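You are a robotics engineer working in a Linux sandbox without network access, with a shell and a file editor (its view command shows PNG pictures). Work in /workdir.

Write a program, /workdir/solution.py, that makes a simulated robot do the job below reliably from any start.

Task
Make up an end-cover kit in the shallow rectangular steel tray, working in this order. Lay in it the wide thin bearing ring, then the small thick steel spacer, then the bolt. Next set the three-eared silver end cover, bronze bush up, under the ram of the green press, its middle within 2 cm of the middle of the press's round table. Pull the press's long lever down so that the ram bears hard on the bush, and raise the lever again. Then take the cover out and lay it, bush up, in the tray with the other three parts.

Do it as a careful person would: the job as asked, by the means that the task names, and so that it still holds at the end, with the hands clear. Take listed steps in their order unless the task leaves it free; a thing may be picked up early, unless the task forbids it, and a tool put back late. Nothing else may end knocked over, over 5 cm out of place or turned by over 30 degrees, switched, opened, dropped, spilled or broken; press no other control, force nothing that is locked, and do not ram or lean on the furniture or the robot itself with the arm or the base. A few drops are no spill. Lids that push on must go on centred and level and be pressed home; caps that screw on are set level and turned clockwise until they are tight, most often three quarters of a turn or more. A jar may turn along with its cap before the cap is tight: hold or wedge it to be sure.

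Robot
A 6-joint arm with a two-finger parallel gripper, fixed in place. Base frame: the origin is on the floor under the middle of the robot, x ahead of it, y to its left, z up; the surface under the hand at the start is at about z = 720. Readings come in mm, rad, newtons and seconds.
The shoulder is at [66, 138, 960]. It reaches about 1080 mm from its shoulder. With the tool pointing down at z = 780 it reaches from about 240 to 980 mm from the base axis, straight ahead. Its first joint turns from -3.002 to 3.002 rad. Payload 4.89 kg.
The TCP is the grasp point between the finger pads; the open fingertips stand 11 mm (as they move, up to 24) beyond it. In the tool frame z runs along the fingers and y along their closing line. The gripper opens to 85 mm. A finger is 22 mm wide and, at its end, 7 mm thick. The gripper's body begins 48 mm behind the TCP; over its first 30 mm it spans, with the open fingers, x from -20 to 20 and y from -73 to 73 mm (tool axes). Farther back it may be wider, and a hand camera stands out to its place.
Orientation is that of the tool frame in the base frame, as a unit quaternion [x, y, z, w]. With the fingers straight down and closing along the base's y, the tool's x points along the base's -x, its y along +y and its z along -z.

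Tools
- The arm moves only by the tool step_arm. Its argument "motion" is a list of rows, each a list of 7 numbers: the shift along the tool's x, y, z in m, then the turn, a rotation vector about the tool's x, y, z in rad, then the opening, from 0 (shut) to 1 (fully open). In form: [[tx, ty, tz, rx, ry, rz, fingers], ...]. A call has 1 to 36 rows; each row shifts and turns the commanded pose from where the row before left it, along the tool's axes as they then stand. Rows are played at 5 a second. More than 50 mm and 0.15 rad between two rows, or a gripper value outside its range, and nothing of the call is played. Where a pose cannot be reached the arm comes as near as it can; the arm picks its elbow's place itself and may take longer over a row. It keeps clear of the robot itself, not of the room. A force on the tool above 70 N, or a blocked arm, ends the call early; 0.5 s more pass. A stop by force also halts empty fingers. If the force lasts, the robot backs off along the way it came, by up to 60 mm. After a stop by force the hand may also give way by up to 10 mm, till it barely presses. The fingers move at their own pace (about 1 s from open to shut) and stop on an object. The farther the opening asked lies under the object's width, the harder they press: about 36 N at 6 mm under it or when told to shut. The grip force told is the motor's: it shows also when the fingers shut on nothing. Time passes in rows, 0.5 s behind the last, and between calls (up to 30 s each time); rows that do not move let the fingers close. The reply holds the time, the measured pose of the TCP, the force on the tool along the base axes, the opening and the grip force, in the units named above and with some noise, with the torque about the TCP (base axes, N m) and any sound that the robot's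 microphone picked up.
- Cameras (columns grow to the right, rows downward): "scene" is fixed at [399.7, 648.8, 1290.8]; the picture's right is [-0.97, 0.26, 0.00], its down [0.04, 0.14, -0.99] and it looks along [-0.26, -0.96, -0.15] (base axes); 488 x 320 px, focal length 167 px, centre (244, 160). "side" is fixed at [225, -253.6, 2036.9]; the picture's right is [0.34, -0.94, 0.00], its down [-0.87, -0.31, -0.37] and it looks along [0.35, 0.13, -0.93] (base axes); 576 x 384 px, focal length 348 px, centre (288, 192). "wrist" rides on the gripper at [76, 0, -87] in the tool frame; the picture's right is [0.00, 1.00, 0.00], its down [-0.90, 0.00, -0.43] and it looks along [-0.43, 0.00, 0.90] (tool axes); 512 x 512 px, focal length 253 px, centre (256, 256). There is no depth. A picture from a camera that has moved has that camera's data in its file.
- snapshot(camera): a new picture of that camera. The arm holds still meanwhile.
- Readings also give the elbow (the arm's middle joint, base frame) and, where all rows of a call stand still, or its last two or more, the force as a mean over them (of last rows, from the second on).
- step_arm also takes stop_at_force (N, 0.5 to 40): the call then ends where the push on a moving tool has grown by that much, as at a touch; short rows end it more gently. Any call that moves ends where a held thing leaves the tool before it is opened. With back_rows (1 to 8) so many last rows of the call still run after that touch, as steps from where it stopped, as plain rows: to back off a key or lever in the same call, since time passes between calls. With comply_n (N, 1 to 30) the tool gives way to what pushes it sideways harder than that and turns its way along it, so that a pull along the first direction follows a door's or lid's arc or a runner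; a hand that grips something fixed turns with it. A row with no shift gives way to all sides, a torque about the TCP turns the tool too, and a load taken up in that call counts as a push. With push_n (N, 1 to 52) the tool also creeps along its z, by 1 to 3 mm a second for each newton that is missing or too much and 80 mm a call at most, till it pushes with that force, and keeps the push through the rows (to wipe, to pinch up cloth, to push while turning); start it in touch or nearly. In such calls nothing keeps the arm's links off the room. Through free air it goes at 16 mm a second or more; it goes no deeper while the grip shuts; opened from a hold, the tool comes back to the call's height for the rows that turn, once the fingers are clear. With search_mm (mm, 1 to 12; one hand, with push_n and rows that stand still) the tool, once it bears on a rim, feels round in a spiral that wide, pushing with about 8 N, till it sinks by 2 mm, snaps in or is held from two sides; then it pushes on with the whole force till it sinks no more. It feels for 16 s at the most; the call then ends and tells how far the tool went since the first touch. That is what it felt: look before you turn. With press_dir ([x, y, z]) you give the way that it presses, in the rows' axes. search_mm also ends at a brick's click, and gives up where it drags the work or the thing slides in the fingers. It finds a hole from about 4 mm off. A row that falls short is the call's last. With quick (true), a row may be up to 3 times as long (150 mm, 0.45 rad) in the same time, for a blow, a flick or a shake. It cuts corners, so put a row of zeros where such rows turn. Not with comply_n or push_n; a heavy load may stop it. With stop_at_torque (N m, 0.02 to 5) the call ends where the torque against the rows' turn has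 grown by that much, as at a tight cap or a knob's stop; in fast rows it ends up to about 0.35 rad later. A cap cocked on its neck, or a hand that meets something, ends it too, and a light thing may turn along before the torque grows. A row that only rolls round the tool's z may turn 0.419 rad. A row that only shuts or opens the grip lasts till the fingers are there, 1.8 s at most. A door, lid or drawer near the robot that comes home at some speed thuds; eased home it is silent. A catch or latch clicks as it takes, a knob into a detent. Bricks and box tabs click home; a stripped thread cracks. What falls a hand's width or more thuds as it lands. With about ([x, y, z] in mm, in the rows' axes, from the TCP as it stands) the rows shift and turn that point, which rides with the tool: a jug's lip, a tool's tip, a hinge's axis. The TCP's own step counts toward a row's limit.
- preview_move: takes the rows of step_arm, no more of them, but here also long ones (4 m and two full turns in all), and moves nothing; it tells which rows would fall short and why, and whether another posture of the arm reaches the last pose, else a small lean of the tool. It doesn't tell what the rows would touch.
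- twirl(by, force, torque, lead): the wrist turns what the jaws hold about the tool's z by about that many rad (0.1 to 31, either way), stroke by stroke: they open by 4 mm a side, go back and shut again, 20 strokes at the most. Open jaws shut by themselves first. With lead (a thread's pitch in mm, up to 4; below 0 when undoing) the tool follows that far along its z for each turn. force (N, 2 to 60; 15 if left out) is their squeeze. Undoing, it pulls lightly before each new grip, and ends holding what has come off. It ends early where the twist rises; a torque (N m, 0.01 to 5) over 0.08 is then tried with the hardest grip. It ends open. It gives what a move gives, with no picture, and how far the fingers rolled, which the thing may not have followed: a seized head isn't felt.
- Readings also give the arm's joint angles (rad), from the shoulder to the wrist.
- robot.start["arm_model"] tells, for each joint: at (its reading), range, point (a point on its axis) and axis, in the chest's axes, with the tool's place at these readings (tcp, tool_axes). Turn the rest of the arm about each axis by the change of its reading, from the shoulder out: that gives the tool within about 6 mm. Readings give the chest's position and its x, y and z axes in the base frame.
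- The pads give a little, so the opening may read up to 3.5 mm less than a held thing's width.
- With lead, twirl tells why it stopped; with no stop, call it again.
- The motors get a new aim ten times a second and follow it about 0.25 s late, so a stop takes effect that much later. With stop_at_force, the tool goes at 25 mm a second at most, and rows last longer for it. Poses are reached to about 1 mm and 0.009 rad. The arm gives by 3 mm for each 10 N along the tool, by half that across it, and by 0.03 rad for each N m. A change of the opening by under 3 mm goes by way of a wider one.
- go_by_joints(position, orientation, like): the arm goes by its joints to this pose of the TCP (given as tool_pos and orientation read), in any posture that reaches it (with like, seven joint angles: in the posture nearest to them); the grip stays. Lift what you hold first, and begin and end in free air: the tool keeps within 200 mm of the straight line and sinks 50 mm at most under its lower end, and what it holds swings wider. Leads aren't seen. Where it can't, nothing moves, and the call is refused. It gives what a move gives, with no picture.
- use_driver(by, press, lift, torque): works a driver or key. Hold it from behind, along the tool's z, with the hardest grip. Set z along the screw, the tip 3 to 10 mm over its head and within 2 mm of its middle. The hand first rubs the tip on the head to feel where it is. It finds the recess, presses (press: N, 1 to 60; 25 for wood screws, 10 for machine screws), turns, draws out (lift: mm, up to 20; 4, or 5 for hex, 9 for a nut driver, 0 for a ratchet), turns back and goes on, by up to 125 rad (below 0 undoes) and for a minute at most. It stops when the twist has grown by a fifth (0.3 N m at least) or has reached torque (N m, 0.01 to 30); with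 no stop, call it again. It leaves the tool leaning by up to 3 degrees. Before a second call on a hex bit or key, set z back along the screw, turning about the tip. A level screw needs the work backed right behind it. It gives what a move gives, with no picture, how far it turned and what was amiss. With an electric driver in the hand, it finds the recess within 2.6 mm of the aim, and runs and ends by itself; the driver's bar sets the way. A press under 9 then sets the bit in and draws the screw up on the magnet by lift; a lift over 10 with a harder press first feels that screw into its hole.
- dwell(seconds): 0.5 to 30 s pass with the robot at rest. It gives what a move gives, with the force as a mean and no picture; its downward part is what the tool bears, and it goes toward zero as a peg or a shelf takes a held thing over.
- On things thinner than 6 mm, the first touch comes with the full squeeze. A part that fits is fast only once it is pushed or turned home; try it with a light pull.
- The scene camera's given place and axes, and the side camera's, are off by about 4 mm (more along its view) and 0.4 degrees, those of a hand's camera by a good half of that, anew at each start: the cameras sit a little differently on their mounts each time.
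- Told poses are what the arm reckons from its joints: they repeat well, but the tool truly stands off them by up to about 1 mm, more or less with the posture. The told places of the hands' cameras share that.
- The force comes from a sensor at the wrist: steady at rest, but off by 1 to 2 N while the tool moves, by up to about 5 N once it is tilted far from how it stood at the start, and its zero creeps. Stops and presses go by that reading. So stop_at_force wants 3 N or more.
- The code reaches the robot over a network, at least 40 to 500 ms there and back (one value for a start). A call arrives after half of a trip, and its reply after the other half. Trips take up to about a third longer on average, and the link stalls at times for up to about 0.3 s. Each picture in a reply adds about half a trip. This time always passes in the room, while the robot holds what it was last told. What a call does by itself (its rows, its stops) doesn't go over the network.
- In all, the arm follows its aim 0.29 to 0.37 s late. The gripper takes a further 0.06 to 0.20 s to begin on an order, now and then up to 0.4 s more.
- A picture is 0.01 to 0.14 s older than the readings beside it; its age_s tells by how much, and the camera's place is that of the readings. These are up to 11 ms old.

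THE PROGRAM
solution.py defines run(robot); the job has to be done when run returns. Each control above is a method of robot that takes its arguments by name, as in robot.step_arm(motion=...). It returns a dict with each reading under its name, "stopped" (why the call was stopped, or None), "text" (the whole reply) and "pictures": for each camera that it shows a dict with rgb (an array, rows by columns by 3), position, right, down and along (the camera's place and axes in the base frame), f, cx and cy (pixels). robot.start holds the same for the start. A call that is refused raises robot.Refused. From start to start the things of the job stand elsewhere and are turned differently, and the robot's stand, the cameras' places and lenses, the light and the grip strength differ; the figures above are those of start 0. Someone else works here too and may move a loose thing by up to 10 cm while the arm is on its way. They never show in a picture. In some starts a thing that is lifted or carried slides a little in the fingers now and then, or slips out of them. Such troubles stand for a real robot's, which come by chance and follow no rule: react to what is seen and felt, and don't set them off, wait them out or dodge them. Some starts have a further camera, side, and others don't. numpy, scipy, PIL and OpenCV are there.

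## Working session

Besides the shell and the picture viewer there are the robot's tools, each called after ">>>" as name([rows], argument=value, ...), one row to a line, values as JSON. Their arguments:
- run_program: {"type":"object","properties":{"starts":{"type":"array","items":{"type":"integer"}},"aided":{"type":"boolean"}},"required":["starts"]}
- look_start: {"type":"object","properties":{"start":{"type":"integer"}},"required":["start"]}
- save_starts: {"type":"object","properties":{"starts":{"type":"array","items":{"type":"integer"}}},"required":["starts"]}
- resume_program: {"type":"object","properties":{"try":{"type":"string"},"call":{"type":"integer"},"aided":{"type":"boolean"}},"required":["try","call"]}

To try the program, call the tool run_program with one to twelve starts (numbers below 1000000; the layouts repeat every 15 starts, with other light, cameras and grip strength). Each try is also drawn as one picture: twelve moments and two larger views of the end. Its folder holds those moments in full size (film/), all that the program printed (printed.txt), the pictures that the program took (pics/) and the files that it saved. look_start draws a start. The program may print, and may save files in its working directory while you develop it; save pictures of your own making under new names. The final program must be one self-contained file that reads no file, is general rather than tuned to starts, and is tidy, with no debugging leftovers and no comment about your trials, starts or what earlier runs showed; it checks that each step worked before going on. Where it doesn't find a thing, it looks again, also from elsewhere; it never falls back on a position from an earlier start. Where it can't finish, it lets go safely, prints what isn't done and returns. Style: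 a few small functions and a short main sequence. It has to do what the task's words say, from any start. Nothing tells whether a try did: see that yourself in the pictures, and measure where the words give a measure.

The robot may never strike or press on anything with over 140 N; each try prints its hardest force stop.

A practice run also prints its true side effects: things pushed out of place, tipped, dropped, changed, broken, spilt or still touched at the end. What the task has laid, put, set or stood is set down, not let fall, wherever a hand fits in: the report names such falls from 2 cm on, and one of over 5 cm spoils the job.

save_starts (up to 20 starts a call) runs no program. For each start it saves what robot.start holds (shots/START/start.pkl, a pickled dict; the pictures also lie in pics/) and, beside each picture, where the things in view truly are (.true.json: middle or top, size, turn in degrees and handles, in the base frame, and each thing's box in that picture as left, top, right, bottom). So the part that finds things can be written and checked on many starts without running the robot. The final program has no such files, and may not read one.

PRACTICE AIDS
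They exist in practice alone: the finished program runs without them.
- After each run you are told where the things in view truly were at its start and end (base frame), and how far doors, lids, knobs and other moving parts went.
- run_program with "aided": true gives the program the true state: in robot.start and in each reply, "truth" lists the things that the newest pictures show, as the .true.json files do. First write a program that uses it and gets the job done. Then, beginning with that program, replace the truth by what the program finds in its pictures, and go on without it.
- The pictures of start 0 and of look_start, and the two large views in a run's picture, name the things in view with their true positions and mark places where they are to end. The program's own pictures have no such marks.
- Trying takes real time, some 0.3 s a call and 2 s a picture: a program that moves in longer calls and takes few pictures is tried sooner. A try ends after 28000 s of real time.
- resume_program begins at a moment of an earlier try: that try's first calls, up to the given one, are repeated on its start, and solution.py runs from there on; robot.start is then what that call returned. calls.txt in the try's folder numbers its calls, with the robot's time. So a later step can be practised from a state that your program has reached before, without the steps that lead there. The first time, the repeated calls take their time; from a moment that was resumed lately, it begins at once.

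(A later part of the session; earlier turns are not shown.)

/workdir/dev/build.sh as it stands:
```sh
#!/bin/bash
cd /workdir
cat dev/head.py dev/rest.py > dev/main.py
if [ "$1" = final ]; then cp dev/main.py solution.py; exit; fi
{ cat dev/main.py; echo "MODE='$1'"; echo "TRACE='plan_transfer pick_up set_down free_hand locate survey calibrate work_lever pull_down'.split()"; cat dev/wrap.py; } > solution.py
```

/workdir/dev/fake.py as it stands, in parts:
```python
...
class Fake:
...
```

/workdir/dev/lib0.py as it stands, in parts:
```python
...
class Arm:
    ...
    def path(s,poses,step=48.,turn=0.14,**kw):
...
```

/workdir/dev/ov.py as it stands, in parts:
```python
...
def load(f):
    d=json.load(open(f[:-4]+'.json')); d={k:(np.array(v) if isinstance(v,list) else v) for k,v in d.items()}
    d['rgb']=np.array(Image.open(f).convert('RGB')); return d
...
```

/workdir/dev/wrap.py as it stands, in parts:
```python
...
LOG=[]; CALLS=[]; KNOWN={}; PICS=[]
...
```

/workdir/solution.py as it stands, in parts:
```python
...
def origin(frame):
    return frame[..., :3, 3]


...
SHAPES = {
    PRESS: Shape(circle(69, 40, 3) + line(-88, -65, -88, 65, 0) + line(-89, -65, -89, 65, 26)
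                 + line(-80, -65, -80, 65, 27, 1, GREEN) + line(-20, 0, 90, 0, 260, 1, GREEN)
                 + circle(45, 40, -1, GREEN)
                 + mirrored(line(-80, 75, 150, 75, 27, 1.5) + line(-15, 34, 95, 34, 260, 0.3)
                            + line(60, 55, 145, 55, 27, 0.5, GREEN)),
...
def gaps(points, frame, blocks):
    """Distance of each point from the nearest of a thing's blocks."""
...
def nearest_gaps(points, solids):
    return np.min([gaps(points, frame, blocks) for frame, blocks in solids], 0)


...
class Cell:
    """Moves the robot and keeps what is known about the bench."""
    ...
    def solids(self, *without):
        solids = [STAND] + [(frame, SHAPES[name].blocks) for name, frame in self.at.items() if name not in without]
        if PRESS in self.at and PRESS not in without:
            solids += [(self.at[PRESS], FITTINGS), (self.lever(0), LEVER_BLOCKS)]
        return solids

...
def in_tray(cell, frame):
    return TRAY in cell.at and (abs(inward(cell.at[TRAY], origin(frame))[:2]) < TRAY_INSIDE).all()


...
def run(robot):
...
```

>>> run_program(starts=[101,102,103,104,110,114,1205,3310,7777,42423,90908,512346])

```text
start 101: the program ran to its end; ended at 418 s after 185 calls; force stops 0; side effects: none; picture: runs/016_start101/film.png
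truly, at the start (base frame, mm): bearing outer ring middle [523.0, -120.0, 728.0], turned -49.0 degrees; steel drip tray middle [523.0, 345.0, 732.0], turned 135.0 degrees; steel spacer middle [554.0, 65.0, 729.0], turned 151.0 degrees; bolt middle [282.0, 250.0, 729.0], turned 163.0 degrees; bearing end cover middle [470.0, 130.0, 730.0], turned 41.0 degrees; arbor press table top [693.0, 269.0, 760.0], turned -45.0 degrees; press lever middle [807.0, 300.0, 1086.0], turned to -0.0 degrees (shut 0.0, open 118.0); steel drip tray top [523.0, 345.0, 723.0], turned 135.0 degrees
truly, at the end (base frame, mm): bearing outer ring middle [509.0, 288.0, 732.0], turned -19.0 degrees; steel drip tray middle [523.0, 345.0, 732.0], turned 135.0 degrees; steel spacer middle [456.0, 331.0, 733.0], turned 166.0 degrees; bolt middle [598.0, 352.0, 733.0], turned -122.0 degrees; bearing end cover middle [538.0, 390.0, 734.0], turned -54.0 degrees; arbor press table top [693.0, 269.0, 760.0], turned -45.0 degrees; press lever middle [807.0, 300.0, 1086.0], turned to -0.0 degrees (shut 0.0, open 118.0); steel drip tray top [523.0, 345.0, 723.0], turned 135.0 degrees; bronze bush middle [538.0, 390.0, 734.0], slid to 10.7 (shut 0.0, open 11.0); press ram middle [693.0, 269.0, 926.0], slid to 0.0 (shut 0.0, open 45.0); gauge lifting lever middle [403.0, 439.0, 858.0], turned to -0.0 degrees (shut 0.0, open 60.0); red degreaser wick tin middle [491.0, 590.0, 744.0], turned -45.0 degrees; safety gear drawer middle [499.0, -24.0, 597.0], slid to 0.0 (shut 0.0, open 360.0)
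truly, parts that move: press lever turns from 0 (shut) to 118 (open) degrees: -0 at the start, -0 to 109.5 on the way, -0 at the end; press ram slides from 0 (shut) to 45 (open) mm: 0 at the start, 0 to 38.2 on the way, 0 at the end; heater switch turns from 0 (shut) to 90 (open) degrees: 0 at the start, 0 to 0 on the way, 0 at the end; bronze bush slides from 0 (shut) to 11 (open) mm: 0 at the start, 0 to 10.7 on the way, 10.7 at the end; gauge lifting lever turns from 0 (shut) to 60 (open) degrees: -0 at the start, -0 to -0 on the way, -0 at the end; gauge plunger slides from 0 (shut) to 37 (open) mm: -0 at the start, -0 to -0 on the way, -0 at the end; bolts drawer slides from 0 (shut) to 360 (open) mm: 0 at the start, 0 to 0 on the way, 0 at the end; black clamp lever turns from 0 (shut) to 90 (open) degrees: 0 at the start, 0 to 0 on the way, 0 at the end
The kit is made up.

start 102: the program ran to its end; ended at 616 s after 252 calls; force stops 0; side effects: none; picture: runs/016_start102/film.png
truly, at the start (base frame, mm): bearing outer ring middle [429.0, -73.0, 728.0], turned -133.0 degrees; steel drip tray middle [886.0, -123.0, 732.0], turned -109.0 degrees; steel spacer middle [409.0, -329.0, 729.0], turned 124.0 degrees; bolt middle [527.0, -263.0, 729.0], turned 86.0 degrees; bearing end cover middle [460.0, 152.0, 730.0], turned 1.0 degrees; arbor press table top [730.0, -300.0, 760.0], turned -90.0 degrees; press lever middle [833.0, -359.0, 1086.0], turned to -0.0 degrees (shut 0.0, open 118.0); steel drip tray top [886.0, -123.0, 723.0], turned -109.0 degrees
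truly, at the end (base frame, mm): bearing outer ring middle [849.0, -78.0, 732.0], turned -68.0 degrees; steel drip tray middle [886.0, -123.0, 732.0], turned -109.0 degrees; steel spacer middle [832.0, -143.0, 733.0], turned 120.0 degrees; bolt middle [928.0, -85.0, 733.0], turned 174.0 degrees; bearing end cover middle [917.0, -156.0, 734.0], turned -87.0 degrees; arbor press table top [730.0, -300.0, 760.0], turned -90.0 degrees; press lever middle [833.0, -359.0, 1086.0], turned to -0.0 degrees (shut 0.0, open 118.0); steel drip tray top [886.0, -123.0, 723.0], turned -109.0 degrees; bronze bush middle [917.0, -156.0, 734.0], slid to 10.7 (shut 0.0, open 11.0); red degreaser wick tin middle [900.0, 141.0, 744.0], turned -90.0 degrees; press ram middle [730.0, -300.0, 926.0], slid to 0.0 (shut 0.0, open 45.0); gauge lifting lever middle [645.0, 26.0, 858.0], turned to -0.0 degrees (shut 0.0, open 60.0); gauge plunger middle [640.0, 70.0, 801.0], slid to -0.0 (shut 0.0, open 37.0)
truly, parts that move: press lever turns from 0 (shut) to 118 (open) degrees: -0 at the start, -0 to 109.5 on the way, -0 at the end; press ram slides from 0 (shut) to 45 (open) mm: 0 at the start, 0 to 38.2 on the way, 0 at the end; heater switch turns from 0 (shut) to 90 (open) degrees: 0 at the start, 0 to 0 on the way, 0 at the end; safety gear drawer slides from 0 (shut) to 360 (open) mm: 0 at the start, 0 to 0 on the way, 0 at the end; gauge lifting lever turns from 0 (shut) to 60 (open) degrees: -0 at the start, -0 to -0 on the way, -0 at the end; gauge plunger slides from 0 (shut) to 37 (open) mm: -0 at the start, -0 to -0 on the way, -0 at the end; bronze bush slides from 0 (shut) to 11 (open) mm: 0 at the start, 0 to 10.7 on the way, 10.7 at the end; black clamp lever turns from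 0 (shut) to 90 (open) degrees: 0 at the start, 0 to 0 on the way, 0 at the end
Trying again: the bearing ring slipped out of the fingers.
Trying again: the bearing ring slipped out of the fingers.
Trying again: the end cover slipped out of the fingers.
Trying again: the end cover is no longer where it was.
The kit is made up.

start 103: the program ran to its end; ended at 487 s after 199 calls; force stops 0; side effects: none; picture: runs/016_start103/film.png
truly, at the start (base frame, mm): bearing outer ring middle [460.0, -470.0, 728.0], turned 129.0 degrees; steel drip tray middle [909.0, -151.0, 732.0], turned -94.0 degrees; steel spacer middle [466.0, -100.0, 729.0], turned -159.0 degrees; bolt middle [310.0, -156.0, 729.0], turned 54.0 degrees; bearing end cover middle [492.0, 8.0, 730.0], turned -98.0 degrees; arbor press table top [780.0, -350.0, 760.0], turned -90.0 degrees; press lever middle [883.0, -409.0, 1086.0], turned to -0.0 degrees (shut 0.0, open 118.0); steel drip tray top [909.0, -151.0, 723.0], turned -94.0 degrees
truly, at the end (base frame, mm): bearing outer ring middle [861.0, -117.0, 732.0], turned 139.0 degrees; steel drip tray middle [909.0, -151.0, 732.0], turned -94.0 degrees; steel spacer middle [861.0, -185.0, 733.0], turned -179.0 degrees; bolt middle [931.0, -201.0, 733.0], turned 161.0 degrees; bearing end cover middle [951.0, -134.0, 734.0], turned -74.0 degrees; arbor press table top [780.0, -350.0, 760.0], turned -90.0 degrees; press lever middle [883.0, -409.0, 1086.0], turned to -0.0 degrees (shut 0.0, open 118.0); steel drip tray top [909.0, -151.0, 723.0], turned -94.0 degrees; bronze bush middle [951.0, -134.0, 734.0], slid to 10.7 (shut 0.0, open 11.0); press ram middle [780.0, -350.0, 926.0], slid to 0.0 (shut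 0.0, open 45.0); red degreaser wick tin middle [854.0, 20.0, 744.0], turned -90.0 degrees; gauge lifting lever middle [695.0, -24.0, 858.0], turned to -0.0 degrees (shut 0.0, open 60.0); gauge plunger middle [690.0, 20.0, 801.0], slid to -0.0 (shut 0.0, open 37.0)
truly, parts that move: press lever turns from 0 (shut) to 118 (open) degrees: -0 at the start, -0 to 109.5 on the way, -0 at the end; press ram slides from 0 (shut) to 45 (open) mm: 0 at the start, 0 to 38.2 on the way, 0 at the end; heater switch turns from 0 (shut) to 90 (open) degrees: 0 at the start, 0 to 0 on the way, 0 at the end; safety gear drawer slides from 0 (shut) to 360 (open) mm: 0 at the start, 0 to 0 on the way, 0 at the end; gauge lifting lever turns from 0 (shut) to 60 (open) degrees: -0 at the start, -0 to -0 on the way, -0 at the end; gauge plunger slides from 0 (shut) to 37 (open) mm: -0 at the start, -0 to -0 on the way, -0 at the end; bronze bush slides from 0 (shut) to 11 (open) mm: 0 at the start, 0 to 10.7 on the way, 10.7 at the end; black clamp lever turns from 0 (shut) to 90 (open) degrees: 0 at the start, 0 to 0 on the way, 0 at the end
The kit is made up.

start 104: the program ran to its end; ended at 448 s after 210 calls; force stops 0; side effects: none; picture: runs/016_start104/film.png
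truly, at the start (base frame, mm): bearing outer ring middle [564.0, -360.0, 728.0], turned -147.0 degrees; steel drip tray middle [840.0, -148.0, 732.0], turned 86.0 degrees; steel spacer middle [365.0, -434.0, 729.0], turned -41.0 degrees; bolt middle [497.0, -153.0, 729.0], turned -2.0 degrees; bearing end cover middle [390.0, -230.0, 730.0], turned -175.0 degrees; arbor press table top [730.0, -350.0, 760.0], turned -90.0 degrees; press lever middle [833.0, -409.0, 1086.0], turned to -0.0 degrees (shut 0.0, open 118.0); steel drip tray top [840.0, -148.0, 723.0], turned 86.0 degrees
truly, at the end (base frame, mm): bearing outer ring middle [786.0, -176.0, 732.0], turned -151.0 degrees; steel drip tray middle [840.0, -148.0, 732.0], turned 86.0 degrees; steel spacer middle [792.0, -107.0, 733.0], turned -15.0 degrees; bolt middle [903.0, -105.0, 733.0], turned -20.0 degrees; bearing end cover middle [880.0, -172.0, 734.0], turned -47.0 degrees; arbor press table top [730.0, -350.0, 760.0], turned -90.0 degrees; press lever middle [833.0, -409.0, 1086.0], turned to -0.0 degrees (shut 0.0, open 118.0); steel drip tray top [840.0, -148.0, 723.0], turned 86.0 degrees; bronze bush middle [880.0, -172.0, 734.0], slid to 10.7 (shut 0.0, open 11.0); red degreaser wick tin middle [791.0, 20.0, 744.0], turned -90.0 degrees; gauge lifting lever middle [645.0, -24.0, 858.0], turned to -0.0 degrees (shut 0.0, open 60.0); press ram middle [730.0, -350.0, 926.0], slid to 0.0 (shut 0.0, open 45.0); gauge plunger middle [640.0, 20.0, 801.0], slid to -0.0 (shut 0.0, open 37.0)
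truly, parts that move: press lever turns from 0 (shut) to 118 (open) degrees: -0 at the start, -0 to 109.6 on the way, -0 at the end; press ram slides from 0 (shut) to 45 (open) mm: 0 at the start, 0 to 38.2 on the way, 0 at the end; heater switch turns from 0 (shut) to 90 (open) degrees: 0 at the start, 0 to 0 on the way, 0 at the end; bronze bush slides from 0 (shut) to 11 (open) mm: 0 at the start, 0 to 10.7 on the way, 10.7 at the end; safety gear drawer slides from 0 (shut) to 360 (open) mm: 0 at the start, 0 to 0 on the way, 0 at the end; gauge lifting lever turns from 0 (shut) to 60 (open) degrees: -0 at the start, -0 to -0 on the way, -0 at the end; gauge plunger slides from 0 (shut) to 37 (open) mm: -0 at the start, -0 to -0 on the way, -0 at the end; gauge power key slides from 0 (shut) to 2 (open) mm: -0 at the start, -0 to -0 on the way, -0 at the end
Trying again: the end cover is no longer where it was.
The kit is made up.

start 110: the program ran to its end; ended at 494 s after 222 calls; force stops 0; side effects: none; picture: runs/016_start110/film.png
truly, at the start (base frame, mm): bearing outer ring middle [428.0, -553.0, 728.0], turned -118.0 degrees; steel drip tray middle [852.0, -233.0, 732.0], turned 81.0 degrees; steel spacer middle [361.0, -135.0, 729.0], turned 140.0 degrees; bolt middle [326.0, -459.0, 729.0], turned -45.0 degrees; bearing end cover middle [513.0, -127.0, 730.0], turned 173.0 degrees; arbor press table top [730.0, -400.0, 760.0], turned -90.0 degrees; press lever middle [833.0, -459.0, 1086.0], turned to -0.0 degrees (shut 0.0, open 118.0); steel drip tray top [852.0, -233.0, 723.0], turned 81.0 degrees
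truly, at the end (base frame, mm): bearing outer ring middle [808.0, -195.0, 732.0], turned -97.0 degrees; steel drip tray middle [852.0, -233.0, 732.0], turned 81.0 degrees; steel spacer middle [794.0, -269.0, 733.0], turned -137.0 degrees; bolt middle [916.0, -196.0, 733.0], turned -25.0 degrees; bearing end cover middle [889.0, -261.0, 734.0], turned -166.0 degrees; arbor press table top [730.0, -400.0, 760.0], turned -90.0 degrees; press lever middle [833.0, -459.0, 1086.0], turned to -0.0 degrees (shut 0.0, open 118.0); steel drip tray top [852.0, -233.0, 723.0], turned 81.0 degrees; bronze bush middle [889.0, -261.0, 734.0], slid to 10.7 (shut 0.0, open 11.0); red degreaser wick tin middle [857.0, -30.0, 744.0], turned -90.0 degrees; gauge lifting lever middle [645.0, -74.0, 858.0], turned to -0.0 degrees (shut 0.0, open 60.0); press ram middle [730.0, -400.0, 926.0], slid to 0.0 (shut 0.0, open 45.0)
truly, parts that move: press lever turns from 0 (shut) to 118 (open) degrees: -0 at the start, -0 to 109.6 on the way, -0 at the end; press ram slides from 0 (shut) to 45 (open) mm: 0 at the start, 0 to 38.2 on the way, 0 at the end; heater switch turns from 0 (shut) to 90 (open) degrees: 0 at the start, 0 to 0 on the way, 0 at the end; safety gear drawer slides from 0 (shut) to 360 (open) mm: 0 at the start, 0 to 0 on the way, 0 at the end; gauge lifting lever turns from 0 (shut) to 60 (open) degrees: -0 at the start, -0 to -0 on the way, -0 at the end; bronze bush slides from 0 (shut) to 11 (open) mm: 0 at the start, 0 to 10.7 on the way, 10.7 at the end; gauge plunger slides from 0 (shut) to 37 (open) mm: -0 at the start, -0 to -0 on the way, -0 at the end; black clamp lever turns from 0 (shut) to 90 (open) degrees: 0 at the start, 0 to 0 on the way, 0 at the end
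Trying again: the spacer is no longer where it was.
Trying again: the spacer slipped out of the fingers.
The kit is made up.

start 114: the program ran to its end; ended at 624 s after 239 calls; force stops 0; side effects: none; picture: runs/016_start114/film.png
truly, at the start (base frame, mm): bearing outer ring middle [488.0, -276.0, 728.0], turned 156.0 degrees; steel drip tray middle [949.0, -78.0, 732.0], turned -99.0 degrees; steel spacer middle [646.0, -155.0, 729.0], turned 150.0 degrees; bolt middle [335.0, -205.0, 729.0], turned -100.0 degrees; bearing end cover middle [485.0, 40.0, 730.0], turned 180.0 degrees; arbor press table top [780.0, -250.0, 760.0], turned -90.0 degrees; press lever middle [883.0, -309.0, 1086.0], turned to -0.0 degrees (shut 0.0, open 118.0); steel drip tray top [949.0, -78.0, 723.0], turned -99.0 degrees
truly, at the end (base frame, mm): bearing outer ring middle [996.0, -118.0, 732.0], turned 147.0 degrees; steel drip tray middle [949.0, -78.0, 732.0], turned -99.0 degrees; steel spacer middle [1006.0, -52.0, 733.0], turned 125.0 degrees; bolt middle [884.0, -121.0, 731.0], turned -27.0 degrees; bearing end cover middle [914.0, -55.0, 734.0], turned -46.0 degrees; arbor press table top [780.0, -250.0, 760.0], turned -90.0 degrees; press lever middle [883.0, -309.0, 1086.0], turned to -0.0 degrees (shut 0.0, open 118.0); steel drip tray top [949.0, -78.0, 723.0], turned -99.0 degrees; bronze bush middle [914.0, -55.0, 734.0], slid to 10.7 (shut 0.0, open 11.0); press ram middle [780.0, -250.0, 926.0], slid to 0.0 (shut 0.0, open 45.0); gauge lifting lever middle [695.0, 76.0, 858.0], turned to -0.0 degrees (shut 0.0, open 60.0); gauge plunger middle [690.0, 120.0, 801.0], slid to -0.0 (shut 0.0, open 37.0); red degreaser wick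 tin middle [950.0, 157.0, 744.0], turned -90.0 degrees
truly, parts that move: press lever turns from 0 (shut) to 118 (open) degrees: -0 at the start, -0 to 109.5 on the way, -0 at the end; press ram slides from 0 (shut) to 45 (open) mm: 0 at the start, 0 to 38.2 on the way, 0 at the end; heater switch turns from 0 (shut) to 90 (open) degrees: 0 at the start, 0 to 0 on the way, 0 at the end; safety gear drawer slides from 0 (shut) to 360 (open) mm: 0 at the start, 0 to 0 on the way, 0 at the end; gauge lifting lever turns from 0 (shut) to 60 (open) degrees: -0 at the start, -0 to -0 on the way, -0 at the end; bronze bush slides from 0 (shut) to 11 (open) mm: 0 at the start, 0 to 10.7 on the way, 10.7 at the end; gauge plunger slides from 0 (shut) to 37 (open) mm: -0 at the start, -0 to -0 on the way, -0 at the end; black clamp lever turns from 0 (shut) to 90 (open) degrees: 0 at the start, 0 to 0 on the way, 0 at the end
Trying again: the bolt slipped out of the fingers.
Trying again: the bolt slipped out of the fingers.
Looking from elsewhere, as the arm was stopped on its way.
Trying again: the end cover slipped out of the fingers.
Trying again: the end cover was not between the fingers.
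The kit is made up.

start 1205: the program ran to its end; ended at 477 s after 211 calls; force stops 0; side effects: none; picture: runs/016_start1205/film.png
truly, at the start (base frame, mm): bearing outer ring middle [428.0, -553.0, 728.0], turned -118.0 degrees; steel drip tray middle [852.0, -233.0, 732.0], turned 81.0 degrees; steel spacer middle [361.0, -135.0, 729.0], turned 140.0 degrees; bolt middle [326.0, -459.0, 729.0], turned -45.0 degrees; bearing end cover middle [513.0, -127.0, 730.0], turned 173.0 degrees; arbor press table top [730.0, -400.0, 760.0], turned -90.0 degrees; press lever middle [833.0, -459.0, 1086.0], turned to -0.0 degrees (shut 0.0, open 118.0); steel drip tray top [852.0, -233.0, 723.0], turned 81.0 degrees
truly, at the end (base frame, mm): bearing outer ring middle [808.0, -193.0, 732.0], turned -113.0 degrees; steel drip tray middle [852.0, -233.0, 732.0], turned 81.0 degrees; steel spacer middle [796.0, -265.0, 733.0], turned -94.0 degrees; bolt middle [915.0, -195.0, 733.0], turned -25.0 degrees; bearing end cover middle [890.0, -262.0, 734.0], turned -166.0 degrees; press lever middle [833.0, -459.0, 1086.0], turned to -0.0 degrees (shut 0.0, open 118.0); steel drip tray top [852.0, -233.0, 723.0], turned 81.0 degrees; bronze bush middle [890.0, -262.0, 734.0], slid to 10.6 (shut 0.0, open 11.0); red degreaser wick tin middle [857.0, -30.0, 744.0], turned -90.0 degrees; gauge lifting lever middle [645.0, -74.0, 858.0], turned to -0.0 degrees (shut 0.0, open 60.0); press ram middle [730.0, -400.0, 926.0], slid to 0.0 (shut 0.0, open 45.0); gauge plunger middle [640.0, -30.0, 801.0], slid to -0.0 (shut 0.0, open 37.0); red swing brake lever middle [1288.0, 86.0, 776.0], turned to 0.0 degrees (shut 0.0, open 90.0)
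truly, parts that move: press lever turns from 0 (shut) to 118 (open) degrees: -0 at the start, -0 to 109.4 on the way, -0 at the end; press ram slides from 0 (shut) to 45 (open) mm: 0 at the start, 0 to 38.2 on the way, 0 at the end; heater switch turns from 0 (shut) to 90 (open) degrees: 0 at the start, 0 to 0 on the way, 0 at the end; safety gear drawer slides from 0 (shut) to 360 (open) mm: 0 at the start, 0 to 0 on the way, 0 at the end; gauge lifting lever turns from 0 (shut) to 60 (open) degrees: -0 at the start, -0 to -0 on the way, -0 at the end; bronze bush slides from 0 (shut) to 11 (open) mm: 0 at the start, 0 to 10.6 on the way, 10.6 at the end; gauge plunger slides from 0 (shut) to 37 (open) mm: -0 at the start, -0 to -0 on the way, -0 at the end; black clamp lever turns from 0 (shut) to 90 (open) degrees: 0 at the start, 0 to 0 on the way, 0 at the end
Trying again: the bearing ring is no longer where it was.
The kit is made up.

start 3310: the program ran to its end; ended at 2251 s after 814 calls; force stops 0; side effects: none; picture: runs/016_start3310/film.png
truly, at the start (base frame, mm): bearing outer ring middle [483.0, -43.0, 728.0], turned -174.0 degrees; steel drip tray middle [880.0, -186.0, 732.0], turned -58.0 degrees; steel spacer middle [625.0, -246.0, 729.0], turned -119.0 degrees; bolt middle [432.0, -239.0, 729.0], turned 71.0 degrees; bearing end cover middle [531.0, -174.0, 730.0], turned -98.0 degrees; arbor press table top [730.0, -400.0, 760.0], turned -90.0 degrees; press lever middle [833.0, -459.0, 1086.0], turned to -0.0 degrees (shut 0.0, open 118.0); steel drip tray top [880.0, -186.0, 723.0], turned -58.0 degrees
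truly, at the end (base frame, mm): bearing outer ring middle [482.0, -468.0, 728.0], turned -96.0 degrees; steel drip tray middle [880.0, -186.0, 732.0], turned -58.0 degrees; steel spacer middle [918.0, -148.0, 733.0], turned -117.0 degrees; bolt middle [854.0, -152.0, 730.0], turned 170.0 degrees; bearing end cover middle [856.0, -224.0, 734.0], turned -87.0 degrees; press lever middle [833.0, -459.0, 1086.0], turned to -0.0 degrees (shut 0.0, open 118.0); steel drip tray top [880.0, -186.0, 723.0], turned -58.0 degrees; heater switch middle [565.0, -728.0, 808.0], turned to 0.0 degrees (shut 0.0, open 90.0); press ram middle [730.0, -400.0, 926.0], slid to 0.0 (shut 0.0, open 45.0); gauge lifting lever middle [645.0, -74.0, 858.0], turned to -0.0 degrees (shut 0.0, open 60.0)
truly, parts that move: press lever turns from 0 (shut) to 118 (open) degrees: -0 at the start, -0 to 109.5 on the way, -0 at the end; press ram slides from 0 (shut) to 45 (open) mm: 0 at the start, 0 to 38.2 on the way, 0 at the end; heater switch turns from 0 (shut) to 90 (open) degrees: 0 at the start, 0 to 0 on the way, 0 at the end; gauge lifting lever turns from 0 (shut) to 60 (open) degrees: -0 at the start, -0 to -0 on the way, -0 at the end; bronze bush slides from 0 (shut) to 11 (open) mm: 0 at the start, 0 to 10.7 on the way, 10.7 at the end; gauge plunger slides from 0 (shut) to 37 (open) mm: -0 at the start, -0 to -0 on the way, -0 at the end; gauge power key slides from 0 (shut) to 2 (open) mm: -0 at the start, -0 to -0 on the way, -0 at the end; black clamp lever turns from 0 (shut) to 90 (open) degrees: 0 at the start, 0 to 0 on the way, 0 at the end
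Trying again: the bearing ring slipped out of the fingers.
Trying again: the bearing ring was not between the fingers.
Trying again: the bearing ring was not between the fingers.
Trying again: the bearing ring was not between the fingers.
Trying again: there is no safe way to move the bearing ring.
Trying again: the bearing ring was not between the fingers.
Trying again: the bearing ring was not between the fingers.
Trying again: the bearing ring was not between the fingers.
Trying again: the bearing ring was not between the fingers.
Trying again: the bearing ring was not between the fingers.
Trying again: there is no safe way to move the bearing ring.
Trying again: the bolt slipped out of the fingers.
Trying again: the bearing ring slipped out of the fingers.
Trying again: the bearing ring slipped out of the fingers.
Stopped, as the bearing ring could not be brought to its place. Not done: see that the kit is complete.

start 7777: the program ran to its end; ended at 537 s after 212 calls; force stops 0; side effects: none; picture: runs/016_start7777/film.png
truly, at the start (base frame, mm): bearing outer ring middle [657.0, 291.0, 728.0], turned 147.0 degrees; steel drip tray middle [436.0, 804.0, 732.0], turned -15.0 degrees; steel spacer middle [749.0, 406.0, 729.0], turned 97.0 degrees; bolt middle [293.0, 380.0, 729.0], turned -63.0 degrees; bearing end cover middle [474.0, 589.0, 730.0], turned -6.0 degrees; arbor press table top [600.0, 630.0, 760.0], turned 0.0 degrees; press lever middle [659.0, 733.0, 1086.0], turned to -0.0 degrees (shut 0.0, open 118.0); steel drip tray top [436.0, 804.0, 723.0], turned -15.0 degrees
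truly, at the end (base frame, mm): bearing outer ring middle [392.0, 766.0, 732.0], turned 172.0 degrees; steel drip tray middle [436.0, 804.0, 732.0], turned -15.0 degrees; steel spacer middle [465.0, 745.0, 733.0], turned 96.0 degrees; bolt middle [399.0, 863.0, 733.0], turned -120.0 degrees; bearing end cover middle [464.0, 827.0, 734.0], turned -23.0 degrees; arbor press table top [600.0, 630.0, 760.0], turned 0.0 degrees; press lever middle [659.0, 733.0, 1086.0], turned to -0.0 degrees (shut 0.0, open 118.0); steel drip tray top [436.0, 804.0, 723.0], turned -15.0 degrees; bronze bush middle [464.0, 827.0, 734.0], slid to 10.7 (shut 0.0, open 11.0); red degreaser wick tin middle [230.0, 759.0, 744.0], turned 0.0 degrees; press ram middle [600.0, 630.0, 926.0], slid to 0.0 (shut 0.0, open 45.0); gauge lifting lever middle [274.0, 545.0, 858.0], turned to -0.0 degrees (shut 0.0, open 60.0); gauge plunger middle [230.0, 540.0, 801.0], slid to -0.0 (shut 0.0, open 37.0)
truly, parts that move: press lever turns from 0 (shut) to 118 (open) degrees: -0 at the start, -0 to 109.4 on the way, -0 at the end; press ram slides from 0 (shut) to 45 (open) mm: 0 at the start, 0 to 38.2 on the way, 0 at the end; heater switch turns from 0 (shut) to 90 (open) degrees: 0 at the start, 0 to 0 on the way, 0 at the end; safety gear drawer slides from 0 (shut) to 360 (open) mm: 0 at the start, 0 to 0 on the way, 0 at the end; gauge lifting lever turns from 0 (shut) to 60 (open) degrees: -0 at the start, -0 to -0 on the way, -0 at the end; bronze bush slides from 0 (shut) to 11 (open) mm: 0 at the start, 0 to 10.7 on the way, 10.7 at the end; gauge plunger slides from 0 (shut) to 37 (open) mm: -0 at the start, -0 to -0 on the way, -0 at the end; bolts drawer slides from 0 (shut) to 360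 (open) mm: 0 at the start, 0 to 0 on the way, 0 at the end
Trying again: the bearing ring is no longer where it was.
The kit is made up.

start 42423: the program ran to its end; ended at 446 s after 183 calls; force stops 0; side effects: none; picture: runs/016_start42423/film.png
truly, at the start (base frame, mm): bearing outer ring middle [518.0, -534.0, 728.0], turned -127.0 degrees; steel drip tray middle [659.0, -687.0, 732.0], turned -135.0 degrees; steel spacer middle [214.0, -633.0, 729.0], turned 95.0 degrees; bolt middle [319.0, -323.0, 729.0], turned -145.0 degrees; bearing end cover middle [439.0, -354.0, 730.0], turned -127.0 degrees; arbor press table top [445.0, -728.0, 760.0], turned -135.0 degrees; press lever middle [476.0, -843.0, 1086.0], turned to -0.0 degrees (shut 0.0, open 118.0); steel drip tray top [659.0, -687.0, 723.0], turned -135.0 degrees
truly, at the end (base frame, mm): bearing outer ring middle [674.0, -747.0, 732.0], turned -161.0 degrees; steel drip tray middle [659.0, -687.0, 732.0], turned -135.0 degrees; steel spacer middle [705.0, -690.0, 733.0], turned 110.0 degrees; bolt middle [675.0, -635.0, 733.0], turned -61.0 degrees; bearing end cover middle [618.0, -675.0, 734.0], turned -83.0 degrees; arbor press table top [445.0, -728.0, 760.0], turned -135.0 degrees; press lever middle [476.0, -843.0, 1086.0], turned to -0.0 degrees (shut 0.0, open 118.0); steel drip tray top [659.0, -687.0, 723.0], turned -135.0 degrees; bronze bush middle [618.0, -675.0, 734.0], slid to 10.7 (shut 0.0, open 11.0); gauge lifting lever middle [616.0, -438.0, 858.0], turned to -0.0 degrees (shut 0.0, open 60.0); red degreaser wick tin middle [786.0, -546.0, 744.0], turned -135.0 degrees; press ram middle [445.0, -728.0, 926.0], slid to 0.0 (shut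 0.0, open 45.0); gauge plunger middle [643.0, -403.0, 801.0], slid to -0.0 (shut 0.0, open 37.0)
truly, parts that move: press lever turns from 0 (shut) to 118 (open) degrees: -0 at the start, -0 to 109.5 on the way, -0 at the end; press ram slides from 0 (shut) to 45 (open) mm: 0 at the start, 0 to 38.2 on the way, 0 at the end; heater switch turns from 0 (shut) to 90 (open) degrees: 0 at the start, 0 to 0 on the way, 0 at the end; gauge lifting lever turns from 0 (shut) to 60 (open) degrees: -0 at the start, -0 to -0 on the way, -0 at the end; bronze bush slides from 0 (shut) to 11 (open) mm: 0 at the start, 0 to 10.7 on the way, 10.7 at the end; gauge plunger slides from 0 (shut) to 37 (open) mm: -0 at the start, -0 to -0 on the way, -0 at the end; black clamp lever turns from 0 (shut) to 90 (open) degrees: 0 at the start, 0 to 0 on the way, 0 at the end; bolts drawer slides from 0 (shut) to 360 (open) mm: 0 at the start, 0 to 0 on the way, 0 at the end
The kit is made up.

start 90908: the program ran to its end; ended at 483 s after 207 calls; force stops 0; side effects: none; picture: runs/016_start90908/film.png
truly, at the start (base frame, mm): bearing outer ring middle [492.0, -439.0, 728.0], turned 54.0 degrees; steel drip tray middle [962.0, -246.0, 732.0], turned 48.0 degrees; steel spacer middle [377.0, -326.0, 729.0], turned 163.0 degrees; bolt middle [606.0, -278.0, 729.0], turned -125.0 degrees; bearing end cover middle [473.0, -119.0, 730.0], turned 1.0 degrees; arbor press table top [780.0, -450.0, 760.0], turned -90.0 degrees; press lever middle [883.0, -509.0, 1086.0], turned to -0.0 degrees (shut 0.0, open 118.0); steel drip tray top [962.0, -246.0, 723.0], turned 48.0 degrees
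truly, at the end (base frame, mm): bearing outer ring middle [906.0, -233.0, 732.0], turned 115.0 degrees; steel drip tray middle [962.0, -246.0, 732.0], turned 48.0 degrees; steel spacer middle [945.0, -179.0, 733.0], turned 136.0 degrees; bolt middle [942.0, -298.0, 733.0], turned -59.0 degrees; bearing end cover middle [1005.0, -263.0, 734.0], turned 40.0 degrees; arbor press table top [780.0, -450.0, 760.0], turned -90.0 degrees; press lever middle [883.0, -509.0, 1086.0], turned to -0.0 degrees (shut 0.0, open 118.0); steel drip tray top [962.0, -246.0, 723.0], turned 48.0 degrees; bronze bush middle [1005.0, -263.0, 734.0], slid to 10.7 (shut 0.0, open 11.0); press ram middle [780.0, -450.0, 926.0], slid to 0.0 (shut 0.0, open 45.0); gauge lifting lever middle [695.0, -124.0, 858.0], turned to -0.0 degrees (shut 0.0, open 60.0); red degreaser wick tin middle [950.0, -31.0, 744.0], turned -90.0 degrees; gauge plunger middle [690.0, -80.0, 801.0], slid to -0.0 (shut 0.0, open 37.0)
truly, parts that move: press lever turns from 0 (shut) to 118 (open) degrees: -0 at the start, -0 to 109.4 on the way, -0 at the end; press ram slides from 0 (shut) to 45 (open) mm: 0 at the start, 0 to 38.2 on the way, 0 at the end; heater switch turns from 0 (shut) to 90 (open) degrees: 0 at the start, 0 to 0 on the way, 0 at the end; safety gear drawer slides from 0 (shut) to 360 (open) mm: 0 at the start, 0 to 0 on the way, 0 at the end; gauge lifting lever turns from 0 (shut) to 60 (open) degrees: -0 at the start, -0 to -0 on the way, -0 at the end; gauge plunger slides from 0 (shut) to 37 (open) mm: -0 at the start, -0 to -0 on the way, -0 at the end; bronze bush slides from 0 (shut) to 11 (open) mm: 0 at the start, 0 to 10.7 on the way, 10.7 at the end; black clamp lever turns from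 0 (shut) to 90 (open) degrees: 0 at the start, 0 to 0 on the way, 0 at the end
The kit is made up.

start 512346: the program ran to its end; ended at 486 s after 203 calls; force stops 0; side effects: none; picture: runs/016_start512346/film.png
truly, at the start (base frame, mm): bearing outer ring middle [523.0, -305.0, 728.0], turned -97.0 degrees; steel drip tray middle [839.0, -120.0, 732.0], turned -90.0 degrees; steel spacer middle [300.0, -445.0, 729.0], turned 156.0 degrees; bolt middle [406.0, -106.0, 729.0], turned 53.0 degrees; bearing end cover middle [539.0, -120.0, 730.0], turned -6.0 degrees; arbor press table top [730.0, -300.0, 760.0], turned -90.0 degrees; press lever middle [833.0, -359.0, 1086.0], turned to -0.0 degrees (shut 0.0, open 118.0); steel drip tray top [839.0, -120.0, 723.0], turned -90.0 degrees
truly, at the end (base frame, mm): bearing outer ring middle [789.0, -87.0, 732.0], turned -97.0 degrees; steel drip tray middle [839.0, -120.0, 732.0], turned -90.0 degrees; steel spacer middle [790.0, -164.0, 733.0], turned 172.0 degrees; bolt middle [886.0, -69.0, 733.0], turned 164.0 degrees; bearing end cover middle [867.0, -140.0, 734.0], turned -7.0 degrees; arbor press table top [730.0, -300.0, 760.0], turned -90.0 degrees; press lever middle [833.0, -359.0, 1086.0], turned to -0.0 degrees (shut 0.0, open 118.0); steel drip tray top [839.0, -120.0, 723.0], turned -90.0 degrees; bronze bush middle [867.0, -140.0, 734.0], slid to 10.7 (shut 0.0, open 11.0); red degreaser wick tin middle [829.0, 70.0, 744.0], turned -90.0 degrees; gauge lifting lever middle [645.0, 26.0, 858.0], turned to -0.0 degrees (shut 0.0, open 60.0); gauge plunger middle [640.0, 70.0, 801.0], slid to -0.0 (shut 0.0, open 37.0); press ram middle [730.0, -300.0, 926.0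], slid to 0.0 (shut 0.0, open 45.0); red swing brake lever middle [1288.0, 186.0, 776.0], turned to 0.0 degrees (shut 0.0, open 90.0)
truly, parts that move: press lever turns from 0 (shut) to 118 (open) degrees: -0 at the start, -0 to 109.5 on the way, -0 at the end; press ram slides from 0 (shut) to 45 (open) mm: 0 at the start, 0 to 38.2 on the way, 0 at the end; heater switch turns from 0 (shut) to 90 (open) degrees: 0 at the start, 0 to 0 on the way, 0 at the end; bronze bush slides from 0 (shut) to 11 (open) mm: 0 at the start, 0 to 10.7 on the way, 10.7 at the end; gauge lifting lever turns from 0 (shut) to 60 (open) degrees: -0 at the start, -0 to -0 on the way, -0 at the end; gauge plunger slides from 0 (shut) to 37 (open) mm: -0 at the start, -0 to -0 on the way, -0 at the end; safety gear drawer slides from 0 (shut) to 360 (open) mm: 0 at the start, 0 to 0 on the way, 0 at the end; gauge power key slides from 0 (shut) to 2 (open) mm: -0 at the start, -0 to -0 on the way, -0 at the end
The kit is made up.
```

```bash
cd /workdir && cp solution.py dev/final_v1.py && ls runs/016_start3310 && ls runs/016_start3310/pics | wc -l && sed -n 1,5p runs/016_start3310/calls.txt | cut -c1-250 && grep -nE 'left the tool' runs/016_start3310/calls.txt | cut -c1-200; grep -nE 'snapshot' runs/016_start3310/calls.txt | head -40 | cut -c1-100 | tr '\n' ' '; echo; grep -nE 'stopped|reach|short' runs/016_start114/calls.txt | cut -c1-260
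```

```text
calls.txt
film
film.png
pics
printed.txt
solution.py
508
1 8.1 s step_arm
2 8.3 s snapshot
3 13.1 s step_arm
4 13.2 s snapshot
5 16.9 s step_arm
2:2 8.3 s snapshot 4:4 13.2 s snapshot 6:6 17.0 s snapshot 8:8 20.7 s snapshot 10:10 24.6 s snapshot 12:12 29.5 s snapshot 14:14 30.8 s snapshot 16:16 35.0 s snapshot 18:18 38.6 s snapshot 21:21 49.5 s snapshot 23:23 52.6 s snapshot 25:25 57.2 s snapshot 27:27 63.2 s snapshot 29:29 71.1 s snapshot 31:31 81.8 s snapshot 33:33 85.7 s snapshot 35:35 91.6 s snapshot 37:37 97.8 s snapshot 39:39 103.4 s snapshot 43:43 113.3 s snapshot 50:50 131.0 s snapshot 52:52 134.6 s snapshot 54:54 139.9 s snapshot 56:56 144.3 s snapshot 59:59 156.6 s snapshot 61:61 162.4 s snapshot 63:63 165.3 s snapshot 65:65 169.0 s snapshot 67:67 172.9 s snapshot 69:69 185.3 s snapshot 71:71 191.4 s snapshot 73:73 194.5 s snapshot 75:75 209.3 s snapshot 77:77 215.5 s snapshot 79:79 220.5 s snapshot 81:81 223.5 s snapshot 90:90 254.2 s snapshot 92:92 259.5 s snapshot 94:94 264.9 s snapshot 96:96 269.9 s snapshot 
```

View /workdir/runs/016_start3310/film.png

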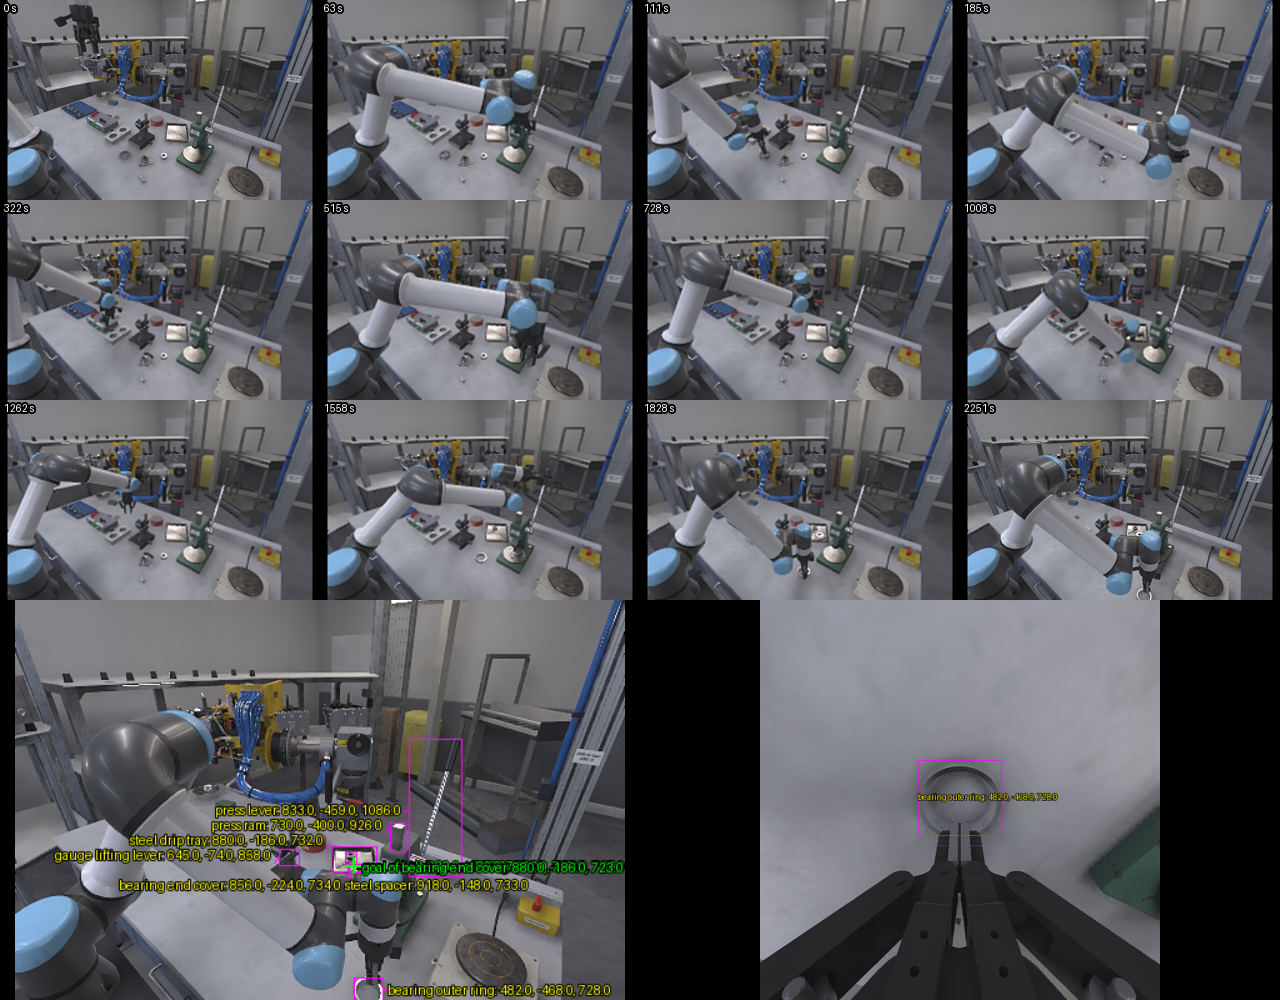

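```bash
cd /workdir && ls runs/016_start3310/pics | head -12; ls runs/016_start3310/film; cat dev/mont.py; python - <<'E'
import cv2,glob,numpy as np,json
fs=sorted(glob.glob('runs/016_start3310/pics/*wrist.png'))
ims=[]
for i in range(20,44):
    im=cv2.resize(cv2.imread(fs[i]),(256,256),interpolation=cv2.INTER_AREA); cv2.putText(im,f"{i} {fs[i].split('/')[-1][:3]}",(4,16),0,.5,(0,255,255),1); ims.append(im)
cv2.imwrite('dev/a.png',np.vstack([np.hstack(ims[k:k+6]) for k in range(0,24,6)]))
E
```

```text
000_scene.json
000_scene.png
000_side.json
000_side.png
000_wrist.json
000_wrist.png
003_wrist.json
003_wrist.png
005_wrist.json
005_wrist.png
008_wrist.json
008_wrist.png
00_0s.png
01_63s.png
02_111s.png
03_185s.png
04_322s.png
05_515s.png
06_728s.png
07_1008s.png
08_1262s.png
09_1558s.png
10_1828s.png
11_2251s.png
import sys, numpy as np, cv2
from PIL import Image
def mont(files, cols, out, scale=1.0, labels=None):
    ims=[np.array(Image.open(f).convert('RGB')) if isinstance(f,str) else f for f in files]
    h=max(i.shape[0] for i in ims); w=max(i.shape[1] for i in ims)
    rows=(len(ims)+cols-1)//cols
    M=np.zeros((rows*h,cols*w,3),np.uint8)
    for k,i in enumerate(ims):
        i=i.copy()
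        if labels: cv2.putText(i,str(labels[k]),(4,14),cv2.FONT_HERSHEY_SIMPLEX,0.5,(255,255,0),1)
        M[(k//cols)*h:(k//cols)*h+i.shape[0],(k%cols)*w:(k%cols)*w+i.shape[1]]=i
    if scale!=1: M=cv2.resize(M,None,fx=scale,fy=scale,interpolation=cv2.INTER_CUBIC if scale>1 else cv2.INTER_AREA)
    Image.fromarray(M).save(out)
if __name__=='__main__':
    import pickle
    for a,b,n in [(0,6,'a'),(6,12,'b'),(12,18,'c')]:
        ds=[pickle.load(open(f'shots/{s}/start.pkl','rb')) for s in range(a,b)]
        mont([d['pictures']['wrist']['rgb'] for d in ds],3,f'dev/w_{n}.png',labels=list(range(a,b)))
        mont([d['pictures']['side']['rgb'] for d in ds],3,f'dev/s_{n}.png',labels=list(range(a,b)))
        mont([d['pictures']['scene']['rgb'] for d in ds],3,f'dev/c_{n}.png',labels=list(range(a,b)))
```

View /workdir/dev/a.png

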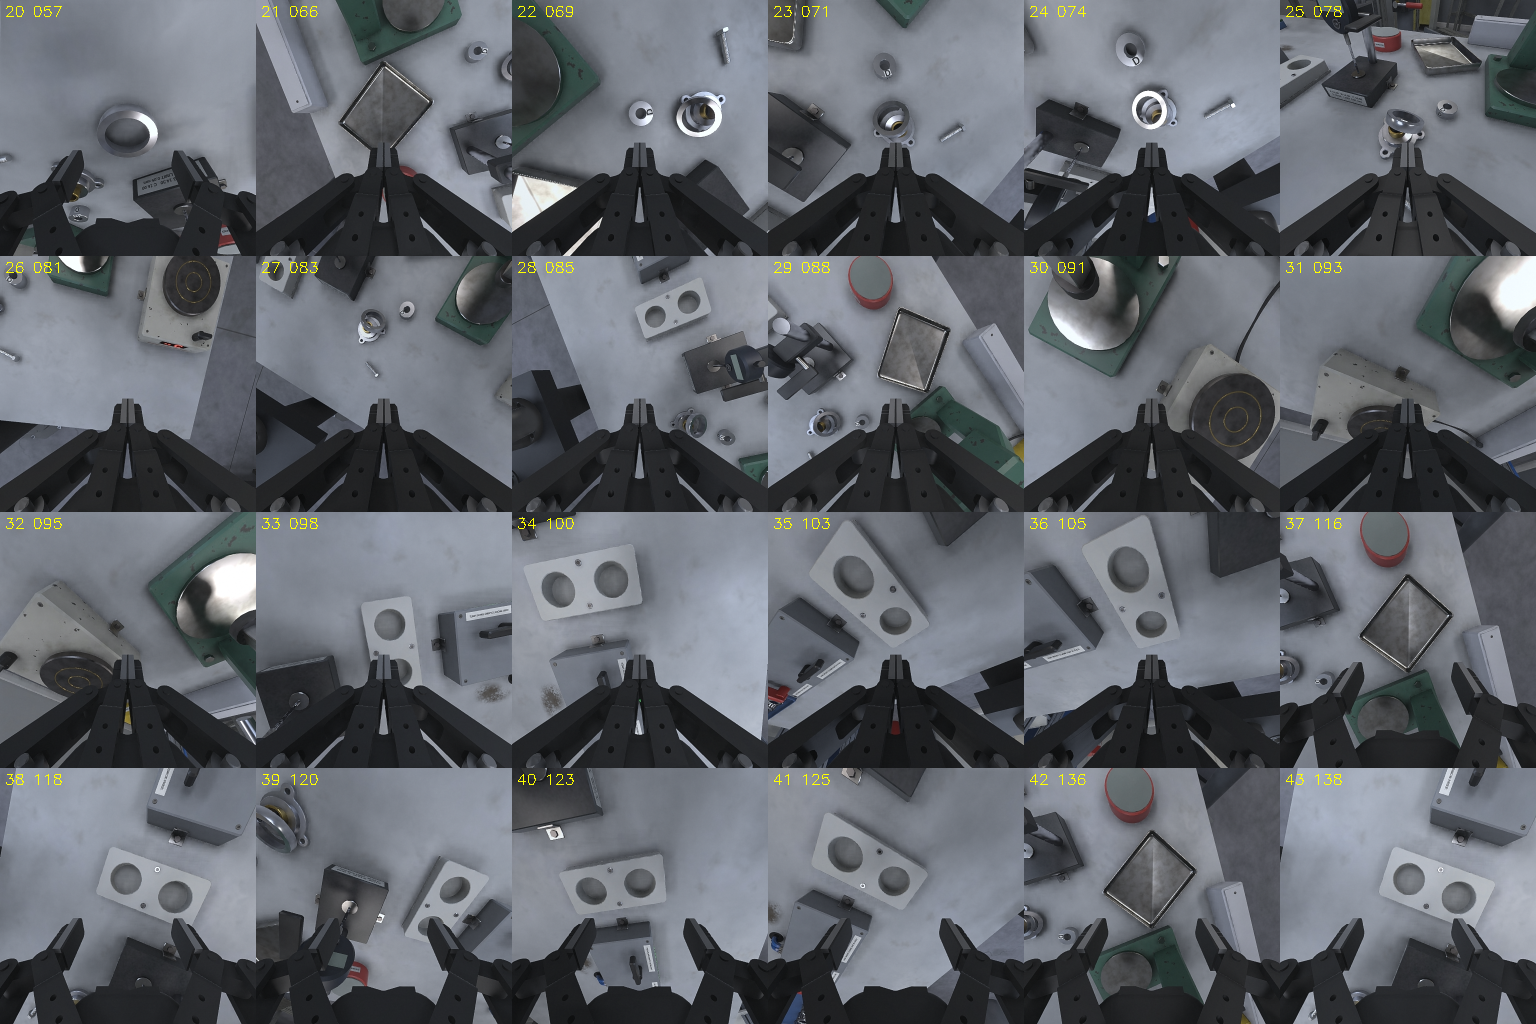

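```bash
cd /workdir && export OMP_NUM_THREADS=1 OPENBLAS_NUM_THREADS=1 && dev/build.sh truth && cat > dev/t7.py <<'E'
import sys,time; sys.path.insert(0,'dev'); sys.path.insert(0,'.')
import solution as S, fake, numpy as np, io, contextlib, pickle
REC=[]
_route=S.route; _travel=S.Cell.travel; cur=[None]
def travel(self,goal):
    cur[0]=self; return _travel(self,goal)
def route(start,goal,*a,**k):
    t=time.time(); out=_route(start,goal,*a,**k); c=cur[0]
    if c.hold:
        P=np.array([start,*out])@np.linalg.inv(c.hold.tool); p=S.origin(P); d=np.linalg.norm(np.diff(p,axis=0),axis=1)
        s=np.r_[0,np.cumsum(d)]; u=np.arange(0,s[-1],4); pp=np.stack([np.interp(u,s,p[:,i]) for i in range(3)],1); g=pp*(1,1,0)+(0,0,722)
        R=S.SHAPES[c.hold.name].radius
        parts=[(f,S.SHAPES[n].blocks) for n,f in c.at.items() if n in S.PARTS and not S.in_tray(c,f)]
        op=(S.nearest_gaps(g,parts)<R+10).sum()*4 if parts else 0
        oe=(S.nearest_gaps(g,c.solids(S.TRAY,*S.PARTS))<R+10).sum()*4
        ot=(S.gaps(g,c.at[S.TRAY],[(-85,85,-105,105,0,25,0)])<R+10).sum()*4
        REC.append(dict(n=N,name=c.hold.name,L=s[-1],rows=len(out),op=op,oe=oe,ot=ot,tilt=np.degrees(np.arccos(P[:,2,2].clip(-1,1))).max(),z=p[:,2].max()-720,dt=time.time()-t,p=p,at=dict(c.at)))
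    return out
S.route=route; S.Cell.travel=travel
for N in map(int,sys.argv[2:]):
    S.LOG.clear(); S.KNOWN.clear(); S.PICS.clear(); o=io.StringIO()
    with contextlib.redirect_stdout(o): S.run(fake.Fake(N))
    if o.getvalue().strip()!='The kit is made up.': print(N,o.getvalue()[:200])
pickle.dump(REC,open(sys.argv[1],'wb'))
E
cat > dev/t8.py <<'E'
import pickle,numpy as np
R=pickle.load(open('/tmp/ra.pkl','rb'))+pickle.load(open('/tmp/rb.pkl','rb'))
for name in dict.fromkeys(r['name'] for r in R):
    q=[r for r in R if r['name']==name]
    print(f"{name:13}",len(q),' '.join(f"{k} {np.mean([r[k] for r in q]):.1f}/{np.max([r[k] for r in q]):.0f}" for k in ('L','rows','op','oe','ot','tilt','z','dt')))
E
cat > dev/carry.sh <<'E'
cd /workdir; export OMP_NUM_THREADS=1 OPENBLAS_NUM_THREADS=1; dev/build.sh truth
timeout 560 python dev/t7.py /tmp/ra.pkl 0 1 2 3 4 5 6 7 & timeout 560 python dev/t7.py /tmp/rb.pkl 8 9 10 11 12 13 14; wait; python dev/t8.py
E
bash dev/carry.sh
```

```text
bearing ring  15 L 444.9/599 rows 19.1/26 op 49.1/284 oe 8.8/52 ot 125.9/208 tilt 4.6/11 z 60.8/75 dt 0.1/1
spacer        15 L 490.0/651 rows 20.7/27 op 21.1/160 oe 8.0/120 ot 116.0/192 tilt 5.1/11 z 63.2/80 dt 0.0/0
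bolt          15 L 511.2/707 rows 23.6/30 op 17.6/172 oe 0.0/0 ot 176.0/216 tilt 8.0/19 z 60.5/78 dt 0.0/0
end cover     40 L 298.3/575 rows 16.7/40 op 0.0/0 oe 13.5/140 ot 71.3/224 tilt 8.2/54 z 57.9/85 dt 0.0/0
```

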